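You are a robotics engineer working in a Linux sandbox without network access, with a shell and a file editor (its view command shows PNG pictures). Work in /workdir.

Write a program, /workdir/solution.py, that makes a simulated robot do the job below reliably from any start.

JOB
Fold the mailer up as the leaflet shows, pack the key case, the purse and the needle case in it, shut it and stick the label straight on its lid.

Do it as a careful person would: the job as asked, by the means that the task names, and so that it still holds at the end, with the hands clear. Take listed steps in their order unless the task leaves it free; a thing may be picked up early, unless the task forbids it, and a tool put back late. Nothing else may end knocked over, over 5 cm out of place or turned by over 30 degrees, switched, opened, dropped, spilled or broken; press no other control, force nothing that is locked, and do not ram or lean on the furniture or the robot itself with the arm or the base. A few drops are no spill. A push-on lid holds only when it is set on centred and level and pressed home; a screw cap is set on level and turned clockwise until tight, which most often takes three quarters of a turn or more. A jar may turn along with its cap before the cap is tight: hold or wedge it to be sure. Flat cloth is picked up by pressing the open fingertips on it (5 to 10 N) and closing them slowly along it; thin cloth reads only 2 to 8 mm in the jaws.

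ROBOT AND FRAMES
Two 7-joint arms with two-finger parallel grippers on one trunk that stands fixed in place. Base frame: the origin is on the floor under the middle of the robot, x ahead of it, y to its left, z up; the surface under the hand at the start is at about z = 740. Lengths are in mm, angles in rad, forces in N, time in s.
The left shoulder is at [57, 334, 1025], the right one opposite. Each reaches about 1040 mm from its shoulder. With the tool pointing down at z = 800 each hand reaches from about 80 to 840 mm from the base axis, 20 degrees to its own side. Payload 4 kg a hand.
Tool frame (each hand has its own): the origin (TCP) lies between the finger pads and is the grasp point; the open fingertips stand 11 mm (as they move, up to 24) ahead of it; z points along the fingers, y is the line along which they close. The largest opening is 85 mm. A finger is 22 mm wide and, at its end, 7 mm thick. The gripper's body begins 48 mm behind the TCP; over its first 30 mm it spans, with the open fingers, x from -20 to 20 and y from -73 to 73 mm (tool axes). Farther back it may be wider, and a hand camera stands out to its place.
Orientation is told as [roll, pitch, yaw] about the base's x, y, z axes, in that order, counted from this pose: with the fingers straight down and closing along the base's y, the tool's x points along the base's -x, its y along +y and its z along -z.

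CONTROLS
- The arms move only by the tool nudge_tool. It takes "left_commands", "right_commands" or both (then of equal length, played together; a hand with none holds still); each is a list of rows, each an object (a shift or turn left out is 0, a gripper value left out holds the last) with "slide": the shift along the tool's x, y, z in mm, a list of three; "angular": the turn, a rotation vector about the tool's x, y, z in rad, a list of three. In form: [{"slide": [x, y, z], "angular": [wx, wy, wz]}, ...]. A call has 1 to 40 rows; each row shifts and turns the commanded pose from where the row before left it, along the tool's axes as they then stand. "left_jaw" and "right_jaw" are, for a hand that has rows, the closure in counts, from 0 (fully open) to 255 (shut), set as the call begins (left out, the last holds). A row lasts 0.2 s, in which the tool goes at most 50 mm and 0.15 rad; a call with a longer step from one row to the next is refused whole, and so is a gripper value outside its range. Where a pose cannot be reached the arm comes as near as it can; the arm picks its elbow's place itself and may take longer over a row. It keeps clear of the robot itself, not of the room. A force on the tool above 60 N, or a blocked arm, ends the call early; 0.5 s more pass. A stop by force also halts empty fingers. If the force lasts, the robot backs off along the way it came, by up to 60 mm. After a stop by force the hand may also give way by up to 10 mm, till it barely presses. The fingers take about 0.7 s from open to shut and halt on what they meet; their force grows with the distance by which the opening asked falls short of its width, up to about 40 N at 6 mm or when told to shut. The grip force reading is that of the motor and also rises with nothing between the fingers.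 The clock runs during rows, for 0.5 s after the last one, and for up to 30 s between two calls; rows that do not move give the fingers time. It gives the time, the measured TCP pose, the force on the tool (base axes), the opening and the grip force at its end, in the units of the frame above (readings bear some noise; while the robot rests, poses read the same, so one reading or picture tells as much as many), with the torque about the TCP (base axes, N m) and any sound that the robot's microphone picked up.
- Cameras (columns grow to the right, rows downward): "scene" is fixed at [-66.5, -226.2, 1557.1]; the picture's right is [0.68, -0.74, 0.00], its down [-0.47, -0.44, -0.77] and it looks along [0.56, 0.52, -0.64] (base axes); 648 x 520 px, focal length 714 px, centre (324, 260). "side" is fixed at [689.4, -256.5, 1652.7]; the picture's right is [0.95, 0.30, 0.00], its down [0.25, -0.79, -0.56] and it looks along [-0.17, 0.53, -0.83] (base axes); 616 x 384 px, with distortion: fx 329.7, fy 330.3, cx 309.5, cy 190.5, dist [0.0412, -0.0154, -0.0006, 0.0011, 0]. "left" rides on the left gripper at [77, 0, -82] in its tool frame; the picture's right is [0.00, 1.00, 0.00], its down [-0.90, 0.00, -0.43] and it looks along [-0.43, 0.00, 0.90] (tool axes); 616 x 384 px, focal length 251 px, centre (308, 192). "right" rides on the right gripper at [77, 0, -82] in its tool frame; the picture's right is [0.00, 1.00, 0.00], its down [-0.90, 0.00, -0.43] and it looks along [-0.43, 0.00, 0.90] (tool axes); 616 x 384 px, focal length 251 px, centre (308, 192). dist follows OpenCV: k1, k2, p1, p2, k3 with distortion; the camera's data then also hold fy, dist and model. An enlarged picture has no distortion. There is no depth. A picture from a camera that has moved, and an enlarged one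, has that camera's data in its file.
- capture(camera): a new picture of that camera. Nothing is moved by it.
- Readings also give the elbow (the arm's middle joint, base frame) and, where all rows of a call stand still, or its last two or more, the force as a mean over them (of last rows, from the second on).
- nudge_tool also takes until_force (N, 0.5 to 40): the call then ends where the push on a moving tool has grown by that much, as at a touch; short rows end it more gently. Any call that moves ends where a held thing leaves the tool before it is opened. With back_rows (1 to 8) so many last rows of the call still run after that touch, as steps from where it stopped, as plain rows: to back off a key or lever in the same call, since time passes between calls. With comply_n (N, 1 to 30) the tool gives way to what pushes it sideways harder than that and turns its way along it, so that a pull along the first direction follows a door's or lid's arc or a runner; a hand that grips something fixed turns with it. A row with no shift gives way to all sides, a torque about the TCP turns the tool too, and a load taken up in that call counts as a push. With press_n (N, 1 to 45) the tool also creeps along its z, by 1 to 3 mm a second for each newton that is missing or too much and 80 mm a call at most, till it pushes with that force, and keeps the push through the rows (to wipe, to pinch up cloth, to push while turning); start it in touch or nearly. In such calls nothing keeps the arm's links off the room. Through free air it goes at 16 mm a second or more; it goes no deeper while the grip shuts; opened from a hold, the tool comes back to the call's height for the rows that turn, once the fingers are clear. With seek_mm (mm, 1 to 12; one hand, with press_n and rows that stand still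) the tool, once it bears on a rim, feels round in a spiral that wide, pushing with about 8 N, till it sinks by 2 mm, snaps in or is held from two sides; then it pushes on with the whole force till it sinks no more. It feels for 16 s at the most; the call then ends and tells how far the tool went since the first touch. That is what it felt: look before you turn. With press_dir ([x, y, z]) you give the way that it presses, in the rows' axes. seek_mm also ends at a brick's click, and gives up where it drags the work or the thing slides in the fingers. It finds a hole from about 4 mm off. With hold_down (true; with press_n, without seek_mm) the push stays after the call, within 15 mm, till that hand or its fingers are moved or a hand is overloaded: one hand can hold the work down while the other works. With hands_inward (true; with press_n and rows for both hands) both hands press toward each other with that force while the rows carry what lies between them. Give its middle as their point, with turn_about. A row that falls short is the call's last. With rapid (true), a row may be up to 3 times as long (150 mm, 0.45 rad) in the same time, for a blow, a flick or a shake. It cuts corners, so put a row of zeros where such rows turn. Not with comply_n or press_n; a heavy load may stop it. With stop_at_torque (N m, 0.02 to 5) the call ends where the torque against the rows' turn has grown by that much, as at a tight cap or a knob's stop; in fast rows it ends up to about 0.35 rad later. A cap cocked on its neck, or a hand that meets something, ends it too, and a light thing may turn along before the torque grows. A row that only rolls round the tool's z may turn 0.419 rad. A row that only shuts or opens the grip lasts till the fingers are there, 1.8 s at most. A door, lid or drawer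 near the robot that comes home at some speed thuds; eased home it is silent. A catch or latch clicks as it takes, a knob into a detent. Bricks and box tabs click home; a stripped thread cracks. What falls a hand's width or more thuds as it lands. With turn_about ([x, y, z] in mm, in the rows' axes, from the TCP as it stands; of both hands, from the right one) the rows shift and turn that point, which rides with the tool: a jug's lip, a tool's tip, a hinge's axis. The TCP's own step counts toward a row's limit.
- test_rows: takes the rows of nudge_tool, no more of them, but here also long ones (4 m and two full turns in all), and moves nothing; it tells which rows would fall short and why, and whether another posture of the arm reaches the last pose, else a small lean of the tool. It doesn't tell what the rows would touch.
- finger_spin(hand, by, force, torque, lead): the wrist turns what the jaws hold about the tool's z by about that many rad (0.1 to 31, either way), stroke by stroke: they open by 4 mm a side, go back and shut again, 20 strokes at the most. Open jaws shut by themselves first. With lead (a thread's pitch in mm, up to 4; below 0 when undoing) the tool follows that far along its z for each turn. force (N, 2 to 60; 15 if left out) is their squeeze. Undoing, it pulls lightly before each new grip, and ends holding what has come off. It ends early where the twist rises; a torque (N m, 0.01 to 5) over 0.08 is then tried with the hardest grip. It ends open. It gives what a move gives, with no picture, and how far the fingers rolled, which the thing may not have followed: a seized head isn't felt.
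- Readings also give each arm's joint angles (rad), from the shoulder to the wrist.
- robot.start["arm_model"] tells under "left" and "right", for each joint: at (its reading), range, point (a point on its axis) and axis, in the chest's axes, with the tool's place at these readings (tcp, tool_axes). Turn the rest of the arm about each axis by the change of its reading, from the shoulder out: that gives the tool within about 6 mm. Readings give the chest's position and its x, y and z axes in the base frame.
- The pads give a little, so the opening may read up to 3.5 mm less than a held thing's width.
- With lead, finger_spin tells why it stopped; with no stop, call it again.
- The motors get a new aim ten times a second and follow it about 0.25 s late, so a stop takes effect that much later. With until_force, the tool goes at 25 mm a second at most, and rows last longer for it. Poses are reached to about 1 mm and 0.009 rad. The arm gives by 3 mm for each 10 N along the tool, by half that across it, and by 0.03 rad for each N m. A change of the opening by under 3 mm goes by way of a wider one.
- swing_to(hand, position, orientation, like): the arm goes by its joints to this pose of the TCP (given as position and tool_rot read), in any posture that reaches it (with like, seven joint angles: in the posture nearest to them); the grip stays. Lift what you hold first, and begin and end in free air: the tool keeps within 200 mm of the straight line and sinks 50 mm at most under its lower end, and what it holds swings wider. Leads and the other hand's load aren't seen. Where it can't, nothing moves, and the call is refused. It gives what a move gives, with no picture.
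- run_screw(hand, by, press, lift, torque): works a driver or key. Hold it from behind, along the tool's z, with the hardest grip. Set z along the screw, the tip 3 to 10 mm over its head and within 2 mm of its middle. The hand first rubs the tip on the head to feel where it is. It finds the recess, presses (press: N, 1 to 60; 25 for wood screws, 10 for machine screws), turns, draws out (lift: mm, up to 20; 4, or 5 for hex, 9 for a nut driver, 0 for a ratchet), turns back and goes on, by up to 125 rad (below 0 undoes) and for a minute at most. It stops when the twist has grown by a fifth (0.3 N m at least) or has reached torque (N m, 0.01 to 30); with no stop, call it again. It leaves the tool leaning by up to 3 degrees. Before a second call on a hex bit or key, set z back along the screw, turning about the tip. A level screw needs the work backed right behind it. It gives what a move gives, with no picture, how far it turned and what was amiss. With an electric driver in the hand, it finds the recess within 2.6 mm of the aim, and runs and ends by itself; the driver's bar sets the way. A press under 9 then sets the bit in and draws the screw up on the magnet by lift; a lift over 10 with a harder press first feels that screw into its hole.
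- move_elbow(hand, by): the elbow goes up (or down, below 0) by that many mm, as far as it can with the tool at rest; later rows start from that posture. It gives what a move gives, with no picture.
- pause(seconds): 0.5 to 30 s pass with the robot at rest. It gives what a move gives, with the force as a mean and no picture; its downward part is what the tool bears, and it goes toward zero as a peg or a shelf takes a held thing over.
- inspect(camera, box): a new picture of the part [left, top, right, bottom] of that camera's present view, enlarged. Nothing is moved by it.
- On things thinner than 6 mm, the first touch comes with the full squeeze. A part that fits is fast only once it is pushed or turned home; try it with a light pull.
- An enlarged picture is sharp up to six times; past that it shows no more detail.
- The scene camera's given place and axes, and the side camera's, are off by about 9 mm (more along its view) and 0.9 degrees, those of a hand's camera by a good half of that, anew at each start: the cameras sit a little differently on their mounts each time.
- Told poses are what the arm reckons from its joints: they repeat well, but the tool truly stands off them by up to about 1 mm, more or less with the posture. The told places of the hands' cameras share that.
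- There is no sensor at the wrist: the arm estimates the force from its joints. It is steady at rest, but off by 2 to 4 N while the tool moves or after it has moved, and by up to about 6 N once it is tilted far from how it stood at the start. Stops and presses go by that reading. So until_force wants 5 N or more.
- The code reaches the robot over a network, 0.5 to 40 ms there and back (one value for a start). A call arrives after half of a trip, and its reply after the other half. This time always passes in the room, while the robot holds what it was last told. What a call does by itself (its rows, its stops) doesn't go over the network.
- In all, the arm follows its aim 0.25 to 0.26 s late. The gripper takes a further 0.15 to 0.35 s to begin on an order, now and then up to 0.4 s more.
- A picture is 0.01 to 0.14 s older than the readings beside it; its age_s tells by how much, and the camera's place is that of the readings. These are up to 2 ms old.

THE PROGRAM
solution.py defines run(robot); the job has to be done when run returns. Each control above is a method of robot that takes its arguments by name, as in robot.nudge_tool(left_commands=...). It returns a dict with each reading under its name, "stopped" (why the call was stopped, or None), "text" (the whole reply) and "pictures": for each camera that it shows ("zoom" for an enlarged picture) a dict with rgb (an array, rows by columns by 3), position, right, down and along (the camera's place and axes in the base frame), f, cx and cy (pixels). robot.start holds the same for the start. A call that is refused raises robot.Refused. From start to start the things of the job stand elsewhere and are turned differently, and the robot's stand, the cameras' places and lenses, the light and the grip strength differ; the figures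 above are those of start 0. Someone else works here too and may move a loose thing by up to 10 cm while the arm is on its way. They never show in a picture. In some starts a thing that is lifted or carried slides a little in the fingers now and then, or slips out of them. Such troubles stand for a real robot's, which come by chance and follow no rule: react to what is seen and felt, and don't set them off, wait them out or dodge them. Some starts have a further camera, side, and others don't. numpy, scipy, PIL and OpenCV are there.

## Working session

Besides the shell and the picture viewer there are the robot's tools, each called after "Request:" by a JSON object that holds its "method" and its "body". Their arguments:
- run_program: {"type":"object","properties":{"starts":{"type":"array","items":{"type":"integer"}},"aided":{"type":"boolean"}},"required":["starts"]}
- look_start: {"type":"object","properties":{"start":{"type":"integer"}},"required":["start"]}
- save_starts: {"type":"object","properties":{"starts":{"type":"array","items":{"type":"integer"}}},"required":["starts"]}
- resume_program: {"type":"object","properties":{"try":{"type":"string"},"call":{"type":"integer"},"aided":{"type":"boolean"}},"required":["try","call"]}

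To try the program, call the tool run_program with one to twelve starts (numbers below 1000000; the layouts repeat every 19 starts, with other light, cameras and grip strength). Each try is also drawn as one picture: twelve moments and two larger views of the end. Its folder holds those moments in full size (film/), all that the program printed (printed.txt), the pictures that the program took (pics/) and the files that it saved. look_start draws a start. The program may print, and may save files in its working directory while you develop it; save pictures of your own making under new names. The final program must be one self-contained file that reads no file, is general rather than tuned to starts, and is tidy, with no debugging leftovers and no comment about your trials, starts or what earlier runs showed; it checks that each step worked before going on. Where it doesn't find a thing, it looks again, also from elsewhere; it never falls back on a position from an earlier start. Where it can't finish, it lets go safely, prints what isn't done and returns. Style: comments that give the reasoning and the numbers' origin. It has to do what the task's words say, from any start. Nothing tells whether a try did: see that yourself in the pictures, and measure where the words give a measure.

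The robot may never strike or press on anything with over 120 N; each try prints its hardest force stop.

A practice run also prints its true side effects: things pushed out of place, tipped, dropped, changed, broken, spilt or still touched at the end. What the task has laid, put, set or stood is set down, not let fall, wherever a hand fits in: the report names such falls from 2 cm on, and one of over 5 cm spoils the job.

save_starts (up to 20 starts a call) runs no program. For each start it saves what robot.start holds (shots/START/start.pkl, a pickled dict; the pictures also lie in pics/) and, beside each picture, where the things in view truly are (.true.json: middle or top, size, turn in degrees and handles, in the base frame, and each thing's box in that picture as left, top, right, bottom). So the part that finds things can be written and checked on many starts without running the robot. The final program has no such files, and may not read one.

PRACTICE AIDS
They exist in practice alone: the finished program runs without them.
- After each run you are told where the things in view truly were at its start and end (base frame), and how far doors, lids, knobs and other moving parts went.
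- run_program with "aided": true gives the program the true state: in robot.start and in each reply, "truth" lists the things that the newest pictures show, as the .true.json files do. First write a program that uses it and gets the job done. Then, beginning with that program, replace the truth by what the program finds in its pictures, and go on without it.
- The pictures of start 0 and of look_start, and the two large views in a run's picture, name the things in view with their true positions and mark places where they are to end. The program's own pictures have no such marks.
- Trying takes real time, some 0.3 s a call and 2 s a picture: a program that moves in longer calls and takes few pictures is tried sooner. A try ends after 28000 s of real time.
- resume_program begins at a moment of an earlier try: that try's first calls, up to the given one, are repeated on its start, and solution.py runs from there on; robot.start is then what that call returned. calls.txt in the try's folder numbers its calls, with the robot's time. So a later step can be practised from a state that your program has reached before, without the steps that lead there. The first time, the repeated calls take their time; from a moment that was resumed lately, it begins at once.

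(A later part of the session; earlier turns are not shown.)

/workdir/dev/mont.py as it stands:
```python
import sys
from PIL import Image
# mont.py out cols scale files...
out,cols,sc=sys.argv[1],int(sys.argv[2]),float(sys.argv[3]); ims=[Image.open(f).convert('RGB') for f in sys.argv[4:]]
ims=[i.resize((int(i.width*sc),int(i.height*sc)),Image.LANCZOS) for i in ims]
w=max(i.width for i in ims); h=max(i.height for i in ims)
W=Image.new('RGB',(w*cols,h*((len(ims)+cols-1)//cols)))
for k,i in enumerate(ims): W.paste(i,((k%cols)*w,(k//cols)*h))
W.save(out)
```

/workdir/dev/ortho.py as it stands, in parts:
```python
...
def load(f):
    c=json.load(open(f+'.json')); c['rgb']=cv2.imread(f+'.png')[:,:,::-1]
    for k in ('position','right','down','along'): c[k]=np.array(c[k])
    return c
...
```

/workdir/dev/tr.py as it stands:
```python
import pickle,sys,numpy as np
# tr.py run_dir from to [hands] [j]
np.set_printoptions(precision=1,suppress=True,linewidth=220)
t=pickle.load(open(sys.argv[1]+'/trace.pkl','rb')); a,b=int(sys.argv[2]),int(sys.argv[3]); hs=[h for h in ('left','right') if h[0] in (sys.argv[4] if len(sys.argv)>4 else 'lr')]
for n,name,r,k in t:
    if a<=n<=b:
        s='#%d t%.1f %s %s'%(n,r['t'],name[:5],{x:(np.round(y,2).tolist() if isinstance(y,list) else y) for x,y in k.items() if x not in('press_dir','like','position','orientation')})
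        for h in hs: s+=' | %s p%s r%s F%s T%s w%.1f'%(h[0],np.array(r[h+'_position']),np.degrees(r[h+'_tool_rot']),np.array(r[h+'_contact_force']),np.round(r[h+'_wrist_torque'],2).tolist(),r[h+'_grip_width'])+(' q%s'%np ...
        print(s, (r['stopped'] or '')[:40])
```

```bash
cd /workdir; cat dev/elb.py; cat dev/kin.py | head -120; cat dev/sweep.py
```

```text
import pickle,sys,numpy as np,re
np.set_printoptions(precision=2,suppress=True)
run=sys.argv[1]; a,b=map(int,sys.argv[2:4]); last={}
S={'left':np.array([60,327,1025.]),'right':np.array([60,-327,1025.])}
from scipy.spatial.transform import Rotation as Ro
def swivel(h,r):
    R=Ro.from_euler('xyz',r[h+'_tool_rot']).as_matrix()@np.diag([-1.,1,-1]); w=np.array(r[h+'_position'])-307*R[:,2]-S[h]; w/=np.linalg.norm(w)
    e=np.array(r[h+'_elbow'])-S[h]; side=np.cross([0,0,1],w); side/=np.linalg.norm(side); up=np.cross(w,side)
    return np.degrees(np.arctan2(e@side,e@up))
marks={int(m[2]):m[1] for m in re.finditer(r'== (\w+) #(\d+)',open(run+'/log.txt').read())}; out=[]
for n,name,r,k in pickle.load(open(run+'/trace.pkl','rb')):
    if not a<=n<=b: continue
    for m in list(marks):
        if m<n: out.append('\n'+marks.pop(m)+':')
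    for h in S:
        s=swivel(h,r)
        if abs(s-last.get(h,0))>12: out.append('#%d %s%+.0f'%(n,h[0],s)+(str(np.array(r[h+'_joint angles'])[4:]) if len(sys.argv)>4 else '')); last[h]=s
print(*out)
import numpy as np,pickle,json,glob
from scipy.spatial.transform import Rotation as Rot
R0=np.diag([-1.,1,-1])
def rv(w):
    t=np.linalg.norm(w)
    if t<1e-12: return np.eye(3)
    k=w/t; K=np.array([[0,-k[2],k[1]],[k[2],0,-k[0]],[-k[1],k[0],0]]); return np.eye(3)+np.sin(t)*K+(1-np.cos(t))*K@K
class Arm:
    def __init__(s,m,chest):
        s.q0=np.array(m['at']); s.pt=np.array(m['point'])+chest; s.ax=np.array(m['axis']); s.ax/=np.linalg.norm(s.ax,axis=1)[:,None]
        s.tcp=np.array(m['tcp'])+chest; s.R=Rot.from_matrix(np.array(m['tool_axes']).T).as_matrix(); s.lim=np.array(m['range']); s.q=s.q0.copy()
    def fk(s,q):
        R=np.eye(3); t=np.zeros(3); P=[];A=[]
        for i in range(7):
            p=R@s.pt[i]+t; a=R@s.ax[i]; P.append(p);A.append(a)
            Q=rv(a*(q[i]-s.q0[i])); R=Q@R; t=Q@(t-p)+p
        return R@s.tcp+t,R@s.R,np.array(P),np.array(A)
    def ik(s,p,R,q=None,it=30):
        q=(s.q if q is None else q).copy()
        for k in range(it):
            x,Q,P,A=s.fk(q); e=np.r_[(p-x)/300,Rot.from_matrix(R@Q.T).as_rotvec()]
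            if np.abs(e).max()<2e-4 and k>2: break
            J=np.vstack([np.cross(A,x-P).T/300,A.T]); free=np.ones(7)
            for _ in range(3):
                Jf=J*free; Ji=Jf.T@np.linalg.inv(Jf@Jf.T+1e-4*np.eye(6)); n=np.zeros(7); n[2]=-.1*q[2] if k<3 else 0
                dq=Ji@e+(np.eye(7)-Ji@Jf)@(n*free); dq*=min(1,.3/np.abs(dq).max().clip(1e-9))
                bad=((q+dq<s.lim[:,0])&(q<=s.lim[:,0]+1e-6))|((q+dq>s.lim[:,1])&(q>=s.lim[:,1]-1e-6))
                if not (bad&(free>0)).any(): break
                free[bad]=0
            q=np.clip(q+dq*free,s.lim[:,0],s.lim[:,1])
        x,Q,P,A=s.fk(q); return q,np.linalg.norm(p-x),Rot.from_matrix(R@Q.T).magnitude()
def hand_boxes(w):
    "centre, half size, rotation in the tool frame for opening w"
    I=np.eye(3); y=w/2+5.5; s=(y-13.2+12.4)/66.6; tip=24-66.6*(1-np.sqrt(1-min(((w/2-1.5+13.2-0)/66.6),.99)**2))*0
    tip=24-13*(w/85)**2.2; B=[]
    for g in(-1,1):
        B.append(([0,g*(w/2+3.2),tip-18.5],[11,3.2,18.5],I)); B.append(([0,g*(w/2+9.5),tip-24],[7,3.2,17.5],I))
        def link(a,b,hx,hy):
            a=np.array([0,g*a[0],a[1]]);b=np.array([0,g*b[0],b[1]]); z=b-a; L=np.linalg.norm(z); z=z/L; x=np.array([1.,0,0]); B.append(((a+b)/2,[hx,hy,L/2+hy*.8],np.stack([x,np.cross(z,x),z],1)))
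        f=w/85
        link((w/2+6,tip-44),(w/2+25,tip-51),13,6.5)
        link((w/2+25,tip-51),(54+8*f,-64-24*f),14,6.5)
        link((w/2+6+4,tip-44-14*(1-f)-8*f),(13,-77),19.5,5.5)
    B+=[([0,0,-78],[12,40,28],I),([0,0,-140],[36,36,36],I),([-42.5,0,-103],[11.5,17,19],I),([81,0,-100],[13,14,13],rv(np.array([0,-.44,0]))),([54,0,-120],[20,6,5],rv(np.array([0,-.44,0]))),([56,0,-153],[22,45,13],I),([0,0,-245],[42,42,70],I)]
    return [(np.array(c,float),np.array(h,float),R) for c,h,R in B]
_G=np.array([[a,b,c] for a in(-1,0,1) for b in(-1,0,1) for c in(-1,-.5,0,.5,1)])
def hand_pts(w): return np.vstack([c+(_G*h)@R.T for c,h,R in hand_boxes(w)])
def hand_dist(P,p,R,w):
    L=(P-p)@R; d=1e9
    for c,h,Q in hand_boxes(w): d=min(d,np.linalg.norm(np.maximum(np.abs((L-c)@Q)-h,0),axis=1).min())
    return d
class Refused(Exception): pass
class Fake:
    "kinematics only"
    Refused=Refused
    def __init__(s,n):
        s.start=pickle.load(open(f'/workdir/shots/{n}/start.pkl','rb')); T={}
        for f in glob.glob(f'/workdir/shots/{n}/pics/*.true.json'):
            for t in json.load(open(f))['things']: T[t['name']]=t
        s.start['truth']=list(T.values()); s.H=('left','right'); s.t=0; s.n=0
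        s.arm={h:Arm(s.start['arm_model'][h],np.array(s.start['chest position'])) for h in s.H}
        s.cmd={h:s.arm[h].fk(s.arm[h].q)[:2] for h in s.H}; s.w={h:85. for h in s.H}
    def reply(s):
        r={'stopped':None,'text':'','t':s.t,'truth':s.start['truth'],'pictures':dict(s.start['pictures'],zoom=s.start['pictures']['scene'])}
        for h in s.H:
            p,R=s.cmd[h]; r.update({h+'_elbow':list(s.arm[h].fk(s.arm[h].q)[2][3]),h+'_position':list(p),h+'_tool_rot':list(Rot.from_matrix(R@R0.T).as_euler('xyz')),h+'_contact_force':[0,0,0],h+'_grip_width':s.w[h],h+'_joint angles':list(s.arm[h].q),h+'_wrist_torque':[0,0,0],h+'_grasp_force':0})
        return r
    def nudge_tool(s,**k):
        s.n+=1; bad={}; dm=1e9
        for h in s.H:
            if h+'_jaw' in k and h+'_commands' in k: s.w[h]=max(0,85.3-.336*k[h+'_jaw'])
        N=len(k.get('left_commands') or k.get('right_commands'))
        for i in range(N):
            for h in s.H:
                if h+'_commands' not in k: continue
                r=k[h+'_commands'][i]; p,R=s.cmd[h]; p=p+R@np.array(r.get('slide',[0,0,0.])); R=R@rv(np.array(r.get('angular',[0,0,0.]),float)); s.cmd[h]=p,R
                a=s.arm[h]; a.q,e,g=a.ik(p,R)
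                if (e>2 or g>.02) and h not in bad: bad[h]=(i,round(e),round(g,2),np.round(a.q,2))
            p,R=s.cmd['left']; dm=min(dm,hand_dist(p+hand_pts(s.w['left'])@R.T,*s.cmd['right'],s.w['right']))
        if bad: print('!! call',s.n,'short',bad)
        if dm<20: print('!! call',s.n,'hands %.0f mm apart'%dm)
        s.t+=.2*N+.5; return s.reply()
    def pause(s,seconds): s.t+=seconds; return s.reply()
    def capture(s,camera): return s.reply()
    def inspect(s,camera,box): return s.reply()
"Runs the folding steps on the kinematic robot with nominal angles; records hand sweeps and reach."
import sys,glob,io,contextlib,pickle; sys.path[:0]=['/workdir/dev']
exec(''.join(open(f).read() for f in sorted(glob.glob('/workdir/src/*.py'))))
import kin
np.set_printoptions(precision=1,suppress=True,linewidth=200)
class Rob(kin.Fake):
    def __init__(s,ik=True):
        super().__init__(12); s.log=[]; s.bad=[]; s.tag=''; s.ik=ik; s.places=[]
    def reply(s):
        r=super().reply(); r['text']='heard: click'
        for h in s.H: r[h+'_grip_width']=max(s.w[h],2.7)
        return r
    def nudge_tool(s,**k):
        hs=[h for h in s.H if h+'_commands' in k]
        for h in hs:
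            if h+'_jaw' in k: s.w[h]=max(0,85.3-.336*k[h+'_jaw'])
        for i in range(len(k[hs[0]+'_commands'])):
            for h in hs:
                r=k[h+'_commands'][i]; p,R=s.cmd[h]; sl=np.array(r.get('slide',[0,0,0.])); an=np.array(r.get('angular',[0,0,0.]),float)
                assert np.linalg.norm(sl)<=50 and (np.linalg.norm(an)<=.15 or np.linalg.norm(an[:2])<1e-4 and abs(an[2])<.419),(s.tag,sl,an)
                if not(sl.any() or an.any()): continue
                p=p+R@sl; R=R@kin.rv(an); s.cmd[h]=p,R
                if s.ik:
                    a=s.arm[h]; a.q,e,g=a.ik(p,R)
                    if e>1.5 or g>.015: s.bad.append((s.tag,h,e,g,[j+1 for j in range(7) if min(a.q[j]-a.lim[j,0],a.lim[j,1]-a.q[j])<1e-3],p))
            s.log.append((s.tag,{h:(*s.cmd[h],s.w[h]) for h in s.H})); s.t+=.2; s.places.append((*s.job.mailer.centre[:2],s.job.mailer.yaw))
        s.t+=.5; return s.reply()
    def move_elbow(s,hand,by): return s.reply()
    def swing_to(s,hand,position,orientation,like):
        R=Rotation.from_euler('xyz',orientation).as_matrix()@kin.R0; s.cmd[hand]=np.array(position),R; a=s.arm[hand]; a.q=a.ik(np.array(position),R,np.array(like))[0]; return s.reply()
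NOM={'front':(14,87),'flap':(14,67),'back':(60,82),'lid':(36,90)}
class Dry(Job):
    def view(s,h): return None
    def look(s,*a,**k): pass
    def measure(s,hand,name,low,high,**k):
        s.mailer.angles[name]=a=(14 if high==40 else 65 if name=='flap' else 87 if 'ear' in name or name=='front' else 40 if 'outer' in name else 67 if name=='flap' else (60 if low==0 else 82) if name=='back' else 36 if high<80 else 90); return a
    def pick(s,name,leans):
        if s.plan and name in s.plan['items']:
            g=grips(Place(*s.plan['items'][name]),25)[0]; s.arms.go({'left':[raised(g,110),raised(g,60),g,raised(g,30)]},jaws={'left':ITEMS[name][1]}); s.carried=name; return 25
        s.arms.go({'left':[s.mailer.out((-330,0,130,0,-25,90)),s.mailer.out((-330,0,32,0,-25,90))]},jaws={'left':ITEMS[name][1]}); s.carried=name; return 25
    def tagged(name):
        def f(s,*a,**k):
            was=s.arms.robot.tag; s.arms.robot.tag=name+''.join('_'+x for x in a if isinstance(x,str)); getattr(Job,name)(s,*a,**k); s.arms.robot.tag=was
        return f
    ear,true_wall,side_wall,lock,raise_lid,slide=map(tagged,'ear true_wall side_wall lock raise_lid slide'.split())
    def label_lid(s):
        if s.plan:
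            s.label=Place(*s.plan['lab'],815); s.room=Room(s.plan['H'],s.plan['edge'],s.label); s.arms.robot.tag='peel'; seq=iter([1,1,0,1,1]); globals().update(fit_label=lambda *a,**k:next(seq),find_label=lambda *a:None); k=s.peel(); s.arms.robot.tag='stick'; s.stick(k); return
        s.arms.go({'right':[s.mailer.out(label_pose(30,0)+vec(200,-60,180,0,0,0))]}); s.stick(0)
fit_mailer=lambda *a,**k:None
fit_label=lambda *a,**k:1
def dry(x,y,yaw=-90,B=(510,235,-94),C=(600,240),ik=True,plan=None):
    r=Rob(ik); j=Dry(r); j.plan=plan; j.shutting=Place(*C,B[2]); j.mailer=Mailer(x,y,yaw); j.packing=Place(*B); r.job=j
    j.arms.go({h:[vec(*p)] for h,p in SURVEY[1].items()}); j.arms.go({'right':[vec(450,-60,1050,0,0,0)],'left':[vec(x+90,y,1010,-25,0,0)]}); r.log=[]; r.places=[]
    for name,f in j.steps()[2:]: r.tag=f.__name__; f()
    return r
if __name__=='__main__':
    for a in sys.argv[1:]:
        P=pickle.load(open('/workdir/tmp/plans.pkl','rb'))[int(a)] if a.isdigit() else None
        r=dry(*P['A'],P['B'],P['C'],plan=P) if P else dry(*eval(a)); B={}
        if P:
            lab=Place(*P['lab']); D={}; O={}; F=distances(P['H'])
            for tag,hs in r.log:
                for h,(p,R,w) in hs.items():
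                    q=p+kin.hand_pts(w)@R.T
                    if tag!='peel' or h=='left':
                        l=lab.local(q); e=np.abs(l-[0,25,37.5])-[60,71,37.5]; D[tag]=min(D.get(tag,999),int((np.linalg.norm(np.maximum(e,0),axis=1)+np.minimum(e.max(1),0)).min()))
                    c=np.int32((q[:,:2]-GRID[0,0])/CELL).clip(0,[239,359]); z=q[(F[c[:,1],c[:,0]]<0)&(q[:,0]>P['edge']+200),2]
                    if len(z): O[tag+h[0]]=min(O.get(tag+h[0],999),int(z.min()-740))
            print(a,'feeder',{k:v for k,v in D.items() if v<12},'over',{k:v for k,v in O.items() if v<140})
        for tag,h,e,g,J,p in r.bad:
            if e+g*100>B.get((tag,h),(0,))[0]: B[tag,h]=(e+g*100,'%s %s %.0fmm %.2f J%s at%s'%(tag,h[0],e,g,J,p.astype(int)))
        if len(sys.argv)==2 and not P:
            D={}
            for tag,hs in r.log[::2]:
                (p,R,w),(q,Q,v)=hs['left'],hs['right']; d=min(kin.hand_dist(p+kin.hand_pts(w)@R.T,q,Q,v),kin.hand_dist(q+kin.hand_pts(v)@Q.T,p,R,w)); D[tag]=min(D.get(tag,999),round(d))
            print(D)
        print(a,'t%.0f'%r.t,' | '.join(v[1] for v in B.values()),flush=True)
```

```bash
cd /workdir; python dev/elb.py runs/069_start44 274 320 j; python dev/tr.py runs/069_start44 306 320 l j | cut -c1-250; python dev/tr.py runs/069_start56 160 172 r j | cut -c1-250; for s in 39 42 47 50 53 60; do python dev/elb.py runs/069_start$s 0 500 | tr '\n' ' ' | cut -c1-1100; echo; done; grep -h "swing\|REFUSED" runs/069_start*/log.txt | cut -c1-140
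```

```text
survey: 
make_room: 
front_wall: 
back_wall: 
ears: 
side_walls: 
pack_all: #282 l-36[-0.26  0.95 -1.27] #283 l-13[ 0.22  0.94 -1.59] #290 l+15[ 0.54  0.2  -0.24] #291 l-16[ 0.74 -0.28 -1.03] #294 l+4[ 0.74  0.21 -0.95] #298 l+18[ 0.48  0.29 -0.12] #300 l-4[ 0.59  0.27 -1.14] #307 l+18[ 0.76  0.24 -0.44] #308 l-20[ 1.06 -0.31 -1.34] #311 l+10[ 1.    0.32 -1.2 ] #317 l+62[0.71 1.3  1.34]
#306 t603.6 nudge {} | l p[509.5 627.  794.7] r[   0.    25.2 -116.3] F[1.3 1.  0. ] T[-0.06, 0.0, 0.03] w52.0 q[-0.26, 0.71, 0.24, 1.92, 0.56, 0.22, -1.22] 
#307 t607.3 nudge {} | l p[487.2 400.9 882.1] r[  0.   24.9 176.4] F[ 1.3  3.  -2.1] T[-0.35, -0.17, -0.29] w52.0 q[-0.82, 0.42, -0.72, 2.21, 0.76, 0.24, -0.44] 
#308 t610.2 nudge {} | l p[493.4 230.5 793.5] r[  0.1  25.  176.3] F[ 0.9 -1.1  0.7] T[0.21, -0.07, 0.01] w52.0 q[0.75, 0.65, 0.64, 2.3, 1.06, -0.31, -1.34] 
#309 t611.8 nudge {'until_force': 6} | l p[493.4 230.4 784.5] r[  0.2  25.2 176.4] F[1.1 0.5 1.2] T[-0.1, -0.03, 0.12] w52.0 q[0.77, 0.69, 0.67, 2.31, 1.0, -0.36, -1.3] stopped in row 4 (left hand): the force 
#310 t613.3 nudge {'left_jaw': 57} | l p[493.4 230.4 784.5] r[  0.2  25.2 176.4] F[2.2 0.3 0.1] T[0.08, 0.05, -0.01] w66.0 q[0.77, 0.69, 0.67, 2.31, 1.0, -0.36, -1.3] 
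#311 t616.0 nudge {} | l p[482.7 230.8 880.8] r[ -0.5  24.6 176.7] F[ 0.6 -0.7 -0.1] T[0.04, 0.05, -0.02] w66.0 q[-0.02, 0.36, -0.41, 2.22, 1.0, 0.32, -1.2] 
#312 t617.1 nudge {'left_jaw': 1} | l p[478.6 231.1 890.9] r[ -0.2  25.  176.8] F[ 1.7  1.1 -0.1] T[0.01, 0.19, -0.15] w84.8 q[-0.06, 0.33, -0.45, 2.22, 0.95, 0.33, -1.15] 
#313 t618.1 pause {'seconds': 0.5} | l p[478.5 231.1 890.8] r[ -0.2  24.9 176.8] F[1.6 0.7 0. ] T[0.05, 0.15, -0.13] w84.8 q[-0.06, 0.33, -0.45, 2.22, 0.95, 0.33, -1.15] 
#315 t619.6 nudge {} | l p[489.1 421.5 901.8] r[  0.   25.  176.8] F[ 1.2  1.2 -0.4] T[-0.24, -0.16, -0.03] w84.8 q[-1.0, 0.43, -0.88, 2.16, 0.69, 0.33, -0.32] 
#317 t623.6 nudge {'left_jaw': 1} | l p[427.6 593.1 891.6] r[  0.6  18.8 108. ] F[ 0.7 -1.5  0.1] T[0.34, -0.03, -0.24] w84.8 q[-1.46, 1.05, -1.34, 1.57, 0.71, 1.3, 1.34] stopped in row 14 (left hand): the arm w
#160 t336.6 nudge {} | r p[374.1 254.8 789.7] r[52.2 -5.4 -2.4] F[ 0.9 -1.2  3.6] T[-0.37, 0.25, 0.14] w0.0 q[0.81, 0.94, -0.09, 1.86, 0.78, -0.6, 1.44] 
#161 t338.8 nudge {} | r p[393.5 255.2 806.2] r[52.2 -5.4 -2.4] F[-2.9 -3.4  1.8] T[0.03, -0.11, -0.29] w0.0 q[0.75, 0.92, -0.13, 1.81, 0.89, -0.54, 1.37] 
#162 t340.1 nudge {} | r p[373.8 184.7 820. ] r[52.2 -5.4 -2.4] F[ 0.3 -1.6  1.8] T[-0.12, 0.15, 0.04] w0.0 q[0.7, 0.83, -0.08, 2.04, 0.86, -0.68, 1.47] 
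#163 t343.1 nudge {} | r p[573.  255.1 789.3] r[54.1 19.   9.8] F[ 1.3 -1.9  3.3] T[-0.35, -0.14, 0.08] w0.0 q[0.53, 1.43, 0.06, 0.54, 2.03, -1.28, -0.11] 
#164 t344.8 nudge {} | r p[552.7 255.9 805.4] r[54.2 18.9  9.8] F[0.8 0.1 1.6] T[-0.11, -0.01, 0.0] w0.0 q[0.55, 1.34, 0.05, 0.71, 2.01, -1.23, -0.04] 
#165 t346.1 nudge {} | r p[572.1 185.5 819.9] r[54.3 18.9  9.7] F[ 1.6 -0.7  1.5] T[-0.03, 0.04, 0.06] w0.0 q[0.45, 1.27, 0.07, 0.83, 2.02, -1.29, 0.06] 
#166 t348.4 nudge {} | r p[460.8 105.2 933.4] r[10.  -0.2  0.2] F[ 1.7 -1.4  2.7] T[0.14, 0.24, 0.04] w0.0 q[1.02, 0.7, 0.49, 1.29, 2.65, -1.14, -0.46] 
#167 t350.9 nudge {} | r p[ 560.4   22.1 1198.1] r[ 39.4 -42.  -15.4] F[-1.3 -0.9  4.5] T[-0.28, 0.31, -0.04] w0.0 q[1.15, 0.13, 0.63, 1.68, 2.85, -0.41, -0.35] 
#172 t357.1 nudge {'left_jaw': 182} | r p[ 560.5   22.8 1197.8] r[ 39.4 -42.  -15.4] F[ 0.  -2.4  3.6] T[-0.17, 0.31, 0.19] w0.0 q[1.16, 0.13, 0.63, 1.68, 2.85, -0.41, -0.35] 
 survey: #6 r+20  make_room: #19 l-12 #27 l+4 #31 l+40 #32 l+11 #45 l-51 #46 l-8 #50 l+50 #51 l+11 #58 l-44 #63 l-2  front_wall: #76 r-3  back_wall: #97 r+15 #98 l-16 #111 l-29 #117 r+1 #118 r-66 #119 r-8 #120 r-28 #122 l-5 #124 l-24 #126 l-12 #131 r-9 #132 r+33 #133 r+10 #134 r-7  ears: #147 l+0 #148 l-52 #149 l-9 #150 r+8 #151 r+46 #152 r+10 #156 l+3 #170 r-63 #171 r-16 #172 l-9 #173 l+27 #177 r-42 #178 r-8 #180 r-25 #181 r-10 #185 r-27 #188 r-5  side_walls: #197 r+15 #199 r-2 #213 r-45 #215 r-28 #216 r-41 #217 r-12 #238 l+15 #239 l+31 #240 l+15 #250 r+12 #269 l+31 #273 l+10 #283 l+24 #289 l+8  pack_all: #313 l-11 #319 l-54 #320 l-6 #327 l+17 #328 l-17 #331 l+7 #335 l+20 #337 l+4 #344 l+20  wings: #354 l+67 #355 l+10 #357 r-62 #358 r-13 #361 l-6 #362 l+14 #362 r+33 #367 l+30 #368 l-22 #370 r-2 #371 r-59 #372 r-14  shut: #376 r-43 #379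 l-2 #388 r-14 #389 r+41 #390 r+7 #395 l-14 #405 l+1 

 survey: #6 r+19  make_room: #15 l+23 #23 l-46 #28 l-10 #44 l+11 #48 l+31 #54 l+11  front_wall: #58 r+1  back_wall: #80 r+16 #82 r+30 #101 r-73 #102 r-11 #103 r-27 #114 r-14 #115 r+30 #116 r+11 #117 r-4 #119 l+37 #120 l+23  ears: #130 l+11 #131 l-55 #132 l-8 #133 r+9 #134 r+50 #135 r+13 #139 l+5 #153 r-57 #154 r-11 #155 l-9 #156 l+28 #157 l+5 #160 r-42 #161 r-7 #163 r-27 #164 r-11 #168 r-28 #171 r-13  side_walls: #180 r+14 #182 r-2 #196 r-44 #198 r-27 #199 r-40 #200 r-3 #206 r-16 #222 l+58 #223 l+17 #231 r-1 #233 r+11 #264 l+1 #267 l+17  pack_all: #279 l-4 #286 l-37 #287 l-8 #294 l+17 #295 l-16 #298 l+5 #302 l+18 #307 l-1 #311 l+15 #312 l-12 #315 l+3 #319 l+18 #321 l-5 #328 l+18 #329 l-11 #332 l+5 #336 l+19  wings: #338 l+62 #339 l+11 #341 r-62 #342 r-16 #345 l-4 #346 l+13 #346 r+31 #350 l+26 #352 l-21 #353 r-3 #354 r-19  shut: #358 r-46 #361 l-7 

 survey: #1 l-27 #2 l-10 #7 l+2 #7 r+19  make_room: #16 l-20 #28 l+0 #32 l+25 #38 l+7  front_wall: #42 r-4  back_wall: #63 r+8 #64 l+23 #65 r+23 #77 l+10 #84 r-73 #85 r-14 #86 r-31 #92 l+23 #97 r-15 #98 r+26 #100 r+1  ears: #114 l-57 #115 l-11 #117 r+57 #118 r+3 #123 l+1 #136 r-62 #137 r-15 #139 l+22 #140 l+6 #143 r-47 #144 r-12 #146 r-29 #147 r-9 #162 r+3  side_walls: #163 r+16 #165 r-2 #179 r-42 #181 r-28 #183 r-7 #204 l+57 #205 l+3 #211 r-24 #213 r-1 #215 r+11 #234 l+17 #244 l+3 #247 l+18  pack_all: #259 l+4 #266 l-26 #267 l-11 #287 l+18 #288 l-19 #291 l+7 #295 l+21 #297 l+3 #304 l+20 #305 l-20 #308 l+10 #312 l+23 #314 l+57 #315 l+14 #322 l+2  wings: #332 l+46 #333 l+9 #335 r-62 #336 r-15 #339 l-7 #340 l+15 #340 r+30 #346 l-25 #347 l-8 #348 r-4 #349 r-60 #350 r-17  shut: #354 r-46 #357 l+5 #366 r-18 #367 r+40 #368 r+1 #373 l-8 #383 l+5 

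 survey: #1 l-15 #6 l-0 #6 r+22  make_room: #16 l-25 #17 l-9 #28 l+4 #32 l+18  front_wall: #41 l+4 #42 r-4 #55 l+16  back_wall: #63 r+14 #65 r+27 #74 l+30 #77 l+14 #84 r-54 #85 r-8 #86 r-31 #92 l+27 #95 l+6 #98 r-12 #99 r+35 #100 r+10 #101 r-3  ears: #115 l-50 #116 l-15 #118 r+49 #119 r+15 #137 r-30 #138 r-4 #140 l+21 #144 r-44 #145 r-8 #147 r-28 #148 r-14 #152 r-39 #158 r-23 #161 r-82  side_walls: #164 r-45 #165 r+53 #166 r+8 #178 r-38 #180 r-19 #182 r-7 #187 r-24 #203 l+76 #204 l+8 #212 r-2 #214 r+11 #233 l+23 #243 l+9 #251 l+21 #256 l+7  pack_all: #268 l-16 #276 l+14 #277 l-13 #280 l+2 #284 l+16 #286 l+44 #287 l+11 #298 l-9 #304 l-49 #305 l-15 #312 l+14 #313 l-8 #320 l+16  wings: #322 l+79 #323 l+12 #325 r-63 #326 r-15 #329 l-3 #330 l+12 #330 r+30 #334 l+24 #335 l+39 #336 l+22 #338 r-3 #339 r-61 #340 r-17 #342 l+4  shut: #345 r-45 #357 r-18 #358 r+38 #359 r+13  label_lid: #380 r-61 #381 r-33 #393 r-14 #396 r-27 

 survey: #1 l-21 #7 l+0 #7 r+22  make_room: #17 l-18 #29 l-3 #34 l+19 #41 l-23 #45 l-6 #49 l+11  front_wall: #59 r-4  back_wall: #80 r+23 #101 r-5 #102 r-19 #114 r+40 #115 r+12 #116 r-5 #118 l+27 #119 l+62 #120 l+42 #121 l+24  ears: #133 l-44 #134 l-10 #135 r+9 #136 r+50 #137 r+12 #155 r-59 #156 r-16 #158 l+30 #159 l+7 #162 r-36 #163 r-0 #165 r-22 #173 r-7  side_walls: #182 r+16 #184 r-2 #198 r-43 #200 r-25 #201 r-40 #202 r-9 #228 l+22 #229 l+6 #236 r+23 #237 r+10 #256 l+19 #267 l+3 #272 l+19  pack_all: #283 l+4 #290 l-31 #291 l-6 #298 l+18 #299 l-20 #302 l+7 #306 l+21 #308 l+5 #315 l+20 #316 l-19 #319 l+10 #323 l+23 #325 l+6 #332 l+21 #333 l-16 #336 l+10 #340 l+24  wings: #342 l+70 #343 l+12 #345 r-60 #346 r-13 #349 l-4 #350 l+14 #350 r+31 #355 l+31 #356 l-21 #358 r-3 #359 r-60 #360 r-17  shut: #364 r-45 #367 l-1 #376 r-17 #377 r+40 #378 r+17 #383 l-14 #396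 l+1 

 survey: #1 l-17 #6 l-1 #6 r+21  make_room: #16 l-24 #28 l+5 #37 l-8 #44 l+19 #48 l+33 #54 l+16  front_wall: #59 r-15  back_wall: #81 r+29 #101 r+16 #102 r-52 #103 r-11 #104 r+9 #106 l+2 #110 l+20 #115 r-11 #116 r+28 #117 r+9 #118 r-9  ears: #132 l-8 #133 r+8 #134 r+66 #135 r+12 #153 r-59 #154 r-13 #156 l+34 #157 l+15 #161 r+12 #163 r-7 #166 r-19 #173 r-5 #176 r-74  side_walls: #179 r-36 #180 r-6 #192 r-24 #196 r-6 #201 r+13 #217 l+67 #218 l+17 #224 r+0 #225 r+43 #226 r+1  pack_all: #271 l+4 #278 l+24 #279 l+10 #290 l-5 #304 l+13 #307 l-6 #313 l-46 #314 l-6 #334 l+24 #335 l-10 #338 l+9 #342 l+27  wings: #344 l+66 #345 l+13 #347 r-64 #348 r-15 #351 l-2 #352 l+28 #352 r+27 #358 l+5 #359 r-2 #360 r-18  shut: #364 r-44 #367 l+18 

  #199 swing right 9 s from [1.2, 0.1, 0.6, 1.7, 2.9, -0.4, -0.5] to [0.6, 0.1, -0.1, 1.7, 0.0, 0.4, -0.0]
  #248 swing right 8 s from [-0.1, 0.2, -0.9, 1.6, -2.6, -0.5, 2.0] to [0.6, 0.1, -0.0, 1.7, 0.0, 0.4, -0.0]
  #182 swing right 9 s from [1.1, 0.1, 0.6, 1.7, 2.9, -0.4, -0.5] to [0.6, 0.1, -0.1, 1.7, 0.0, 0.4, -0.0]
  #231 swing right 8 s from [-0.2, 0.2, -0.9, 1.6, -2.6, -0.4, 2.0] to [0.6, 0.1, 0.0, 1.7, -0.0, 0.4, -0.0]
  #180 swing right 9 s from [1.2, 0.1, 0.7, 1.7, 2.9, -0.4, -0.5] to [0.6, 0.1, 0.0, 1.7, 0.0, 0.4, -0.0]
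  #228 swing right 8 s from [-0.1, 0.2, -0.9, 1.6, -2.6, -0.5, 2.0] to [0.7, 0.1, 0.1, 1.7, -0.0, 0.4, 0.0]
  #165 swing right 10 s from [1.2, 0.1, 0.6, 1.7, 2.9, -0.4, -0.4] to [0.6, 0.1, -0.1, 1.7, 0.0, 0.4, -0.0]
  #213 swing right 8 s from [-0.1, 0.2, -0.9, 1.6, -2.6, -0.4, 2.0] to [0.7, 0.1, 0.0, 1.7, 0.0, 0.4, -0.0]
  #212 swing right 8 s from [-0.1, 0.2, -0.9, 1.6, -2.6, -0.5, 2.0] to [0.6, 0.1, -0.1, 1.7, 0.0, 0.4, -0.0]
  #184 swing right 9 s from [1.2, 0.1, 0.6, 1.7, 2.9, -0.4, -0.5] to [0.6, 0.1, -0.1, 1.7, 0.1, 0.4, -0.1]
  #168 REFUSED it found no way there; nothing moved
```

```bash
cd /workdir; ls runs/069_start44/pics | tail -6;  python dev/mont.py tmp/m.png 2 1.0 $(ls runs/069_start44/pics/*scene.png | tail -1) $(ls runs/069_start44/film/*.png | tail -1)
```

```text
364_scene.json
364_scene.png
365_left.json
365_left.png
366_right.json
366_right.png
```

View /workdir/tmp/m.png

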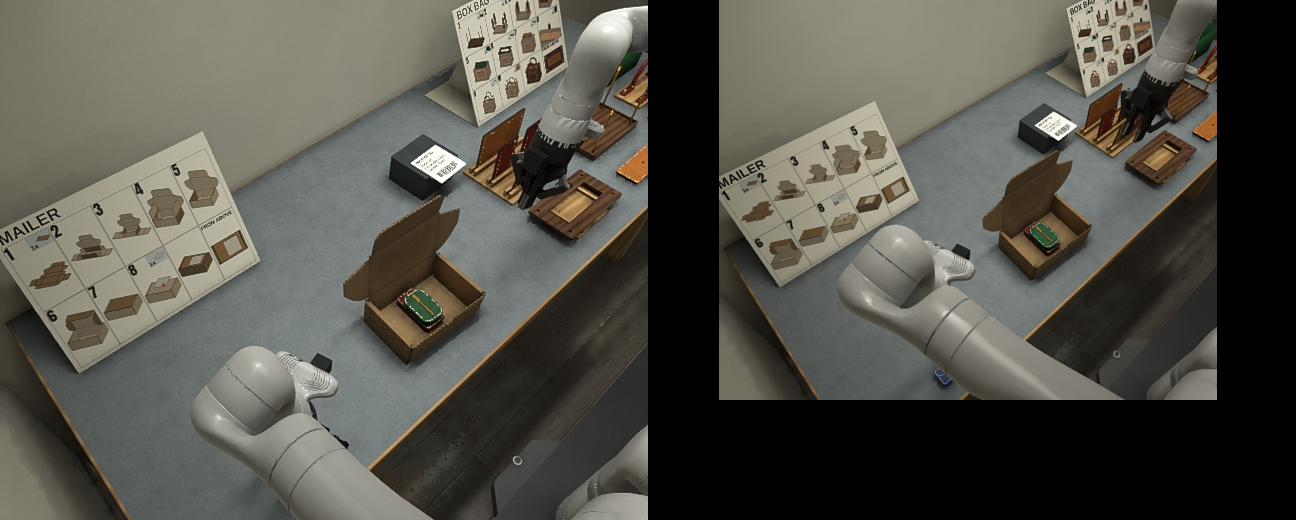

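```bash
cd /workdir; cat > tmp/el.py <<'E'
import pickle,glob,numpy as np
np.set_printoptions(precision=0,suppress=True,linewidth=200)
rows=[]
for f in sorted(glob.glob('runs/06[3-9]_*/trace.pkl')):
    for n,name,r,k in pickle.load(open(f,'rb')):
        for h in ('left','right'):
            e=np.array(r[h+'_elbow']); st=r['stopped'] or ''
            hit='blocked' in st and h+' hand' in st
            if hit: print('HIT',f[5:16],n,h,e,st[st.find('blocked'):][:50])
            rows.append((h,*e,f[5:16],n))
for h in('left','right'):
    R=sorted([r for r in rows if r[0]==h],key=lambda r:-abs(r[2]))
    seen=set();k=0
    for r in R:
        if (r[4],r[5]//10) in seen: continue
        seen.add((r[4],r[5]//10)); print(h,np.array(r[1:4]),r[4],r[5]); k+=1
        if k>14: break
E
python tmp/el.py; python dev/mont.py tmp/m.png 3 0.9 shots/6/pics/*side*.png shots/0/pics/*side*.png shots/4/pics/*side*.png shots/9/pics/*side*.png shots/12/pics/*side*.png shots/3/pics/*side*.png 2>&1 | tail -1; ls shots/*/pics/*side*.png
```

```text
HIT 068_start38 383 right [ 387. -584.  951.] blocked (upper arm on something outside); the comm
HIT 068_start41 398 right [ 400. -569.  961.] blocked (upper arm on something outside); the comm
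HIT 068_start55 350 right [ 425. -526.  951.] blocked (upper arm on something outside); the comm
HIT 069_start44 317 left [  90.  691. 1240.] blocked (upper arm on something outside); the comm
left [  67.  751. 1039.] 067_start33 315
left [ 194.  726. 1071.] 065_start12 238
left [ 195.  725. 1077.] 067_start33 332
left [ 218.  720. 1010.] 067_start33 279
left [216. 720. 995.] 067_start33 285
left [ 184.  720. 1123.] 067_start33 328
left [  66.  719. 1187.] 067_start36 360
left [  63.  719. 1185.] 067_start36 359
left [ 221.  718. 1052.] 067_start21 257
left [ 223.  718. 1039.] 067_start21 263
left [ 217.  717. 1078.] 067_start36 312
left [ 219.  714. 1093.] 067_start36 306
left [ 160.  714. 1164.] 065_start10 23
left [ 238.  704. 1100.] 067_start19 263
left [  57.  703. 1219.] 065_start10 18
right [ 363. -619.  983.] 068_start38 390
right [ 376. -604.  976.] 068_start41 405
right [ 387. -584.  950.] 068_start38 387
right [ 377. -581. 1141.] 068_start26 429
right [ 404. -570. 1060.] 068_start26 388
right [ 404. -569. 1059.] 068_start26 391
right [ 400. -569.  961.] 068_start41 398
right [ 383. -568. 1151.] 068_start40 381
right [ 407. -565. 1068.] 068_start38 361
right [ 404. -564. 1088.] 068_start38 376
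right [ 409. -562.  985.] 068_start55 357
right [ 406. -558. 1098.] 068_start26 403
right [ 403. -556. 1116.] 068_start26 418
right [ 407. -553. 1109.] 068_start52 388
right [ 407. -553. 1109.] 068_start52 391
shots/0/pics/000_side.png
shots/1/pics/000_side.png
shots/10/pics/000_side.png
shots/11/pics/000_side.png
shots/12/pics/000_side.png
shots/13/pics/000_side.png
shots/14/pics/000_side.png
shots/15/pics/000_side.png
shots/16/pics/000_side.png
shots/17/pics/000_side.png
shots/18/pics/000_side.png
shots/2/pics/000_side.png
shots/3/pics/000_side.png
shots/4/pics/000_side.png
shots/5/pics/000_side.png
shots/6/pics/000_side.png
shots/7/pics/000_side.png
shots/8/pics/000_side.png
shots/9/pics/000_side.png
```

```bash
cd /workdir; python dev/mont.py tmp/m.png 3 0.9 shots/6/pics/000_side.png shots/6/pics/000_scene.png shots/6/pics/000_left.png shots/17/pics/000_side.png shots/12/pics/000_side.png shots/9/pics/000_side.png; python - <<'E'
import json,glob
for n in range(19):
    for c in ('scene','side'):
        j=json.load(open(f'/workdir/shots/{n}/pics/000_{c}.json')); print(n,c,[round(x) for x in j['position']],end='; ')
    print()
E
```

```text
0 scene [-66, -226, 1557]; 0 side [689, -256, 1653]; 
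1 scene [599, -416, 1472]; 1 side [252, 122, 1812]; 
2 scene [57, 844, 1660]; 2 side [496, -199, 1660]; 
3 scene [-105, -181, 1523]; 3 side [772, -442, 1866]; 
4 scene [530, -389, 1505]; 4 side [508, -1131, 1746]; 
5 scene [718, -287, 1490]; 5 side [170, -453, 1128]; 
6 scene [156, 790, 1694]; 6 side [905, -162, 1693]; 
7 scene [6, -320, 1426]; 7 side [631, -462, 1413]; 
8 scene [802, -648, 2235]; 8 side [-123, -120, 1557]; 
9 scene [399, -750, 1645]; 9 side [249, 198, 1803]; 
10 scene [748, -421, 1429]; 10 side [-22, 759, 1609]; 
11 scene [822, -474, 1836]; 11 side [-407, -520, 2116]; 
12 scene [633, -414, 1500]; 12 side [299, 63, 1830]; 
13 scene [707, -377, 1559]; 13 side [-118, -292, 1278]; 
14 scene [634, -511, 1400]; 14 side [297, 334, 1900]; 
15 scene [328, -394, 1408]; 15 side [918, -332, 1471]; 
16 scene [108, -700, 1543]; 16 side [817, -284, 1590]; 
17 scene [13, 886, 1626]; 17 side [713, -168, 1626]; 
18 scene [-32, -264, 1943]; 18 side [854, -285, 1477]; 
```

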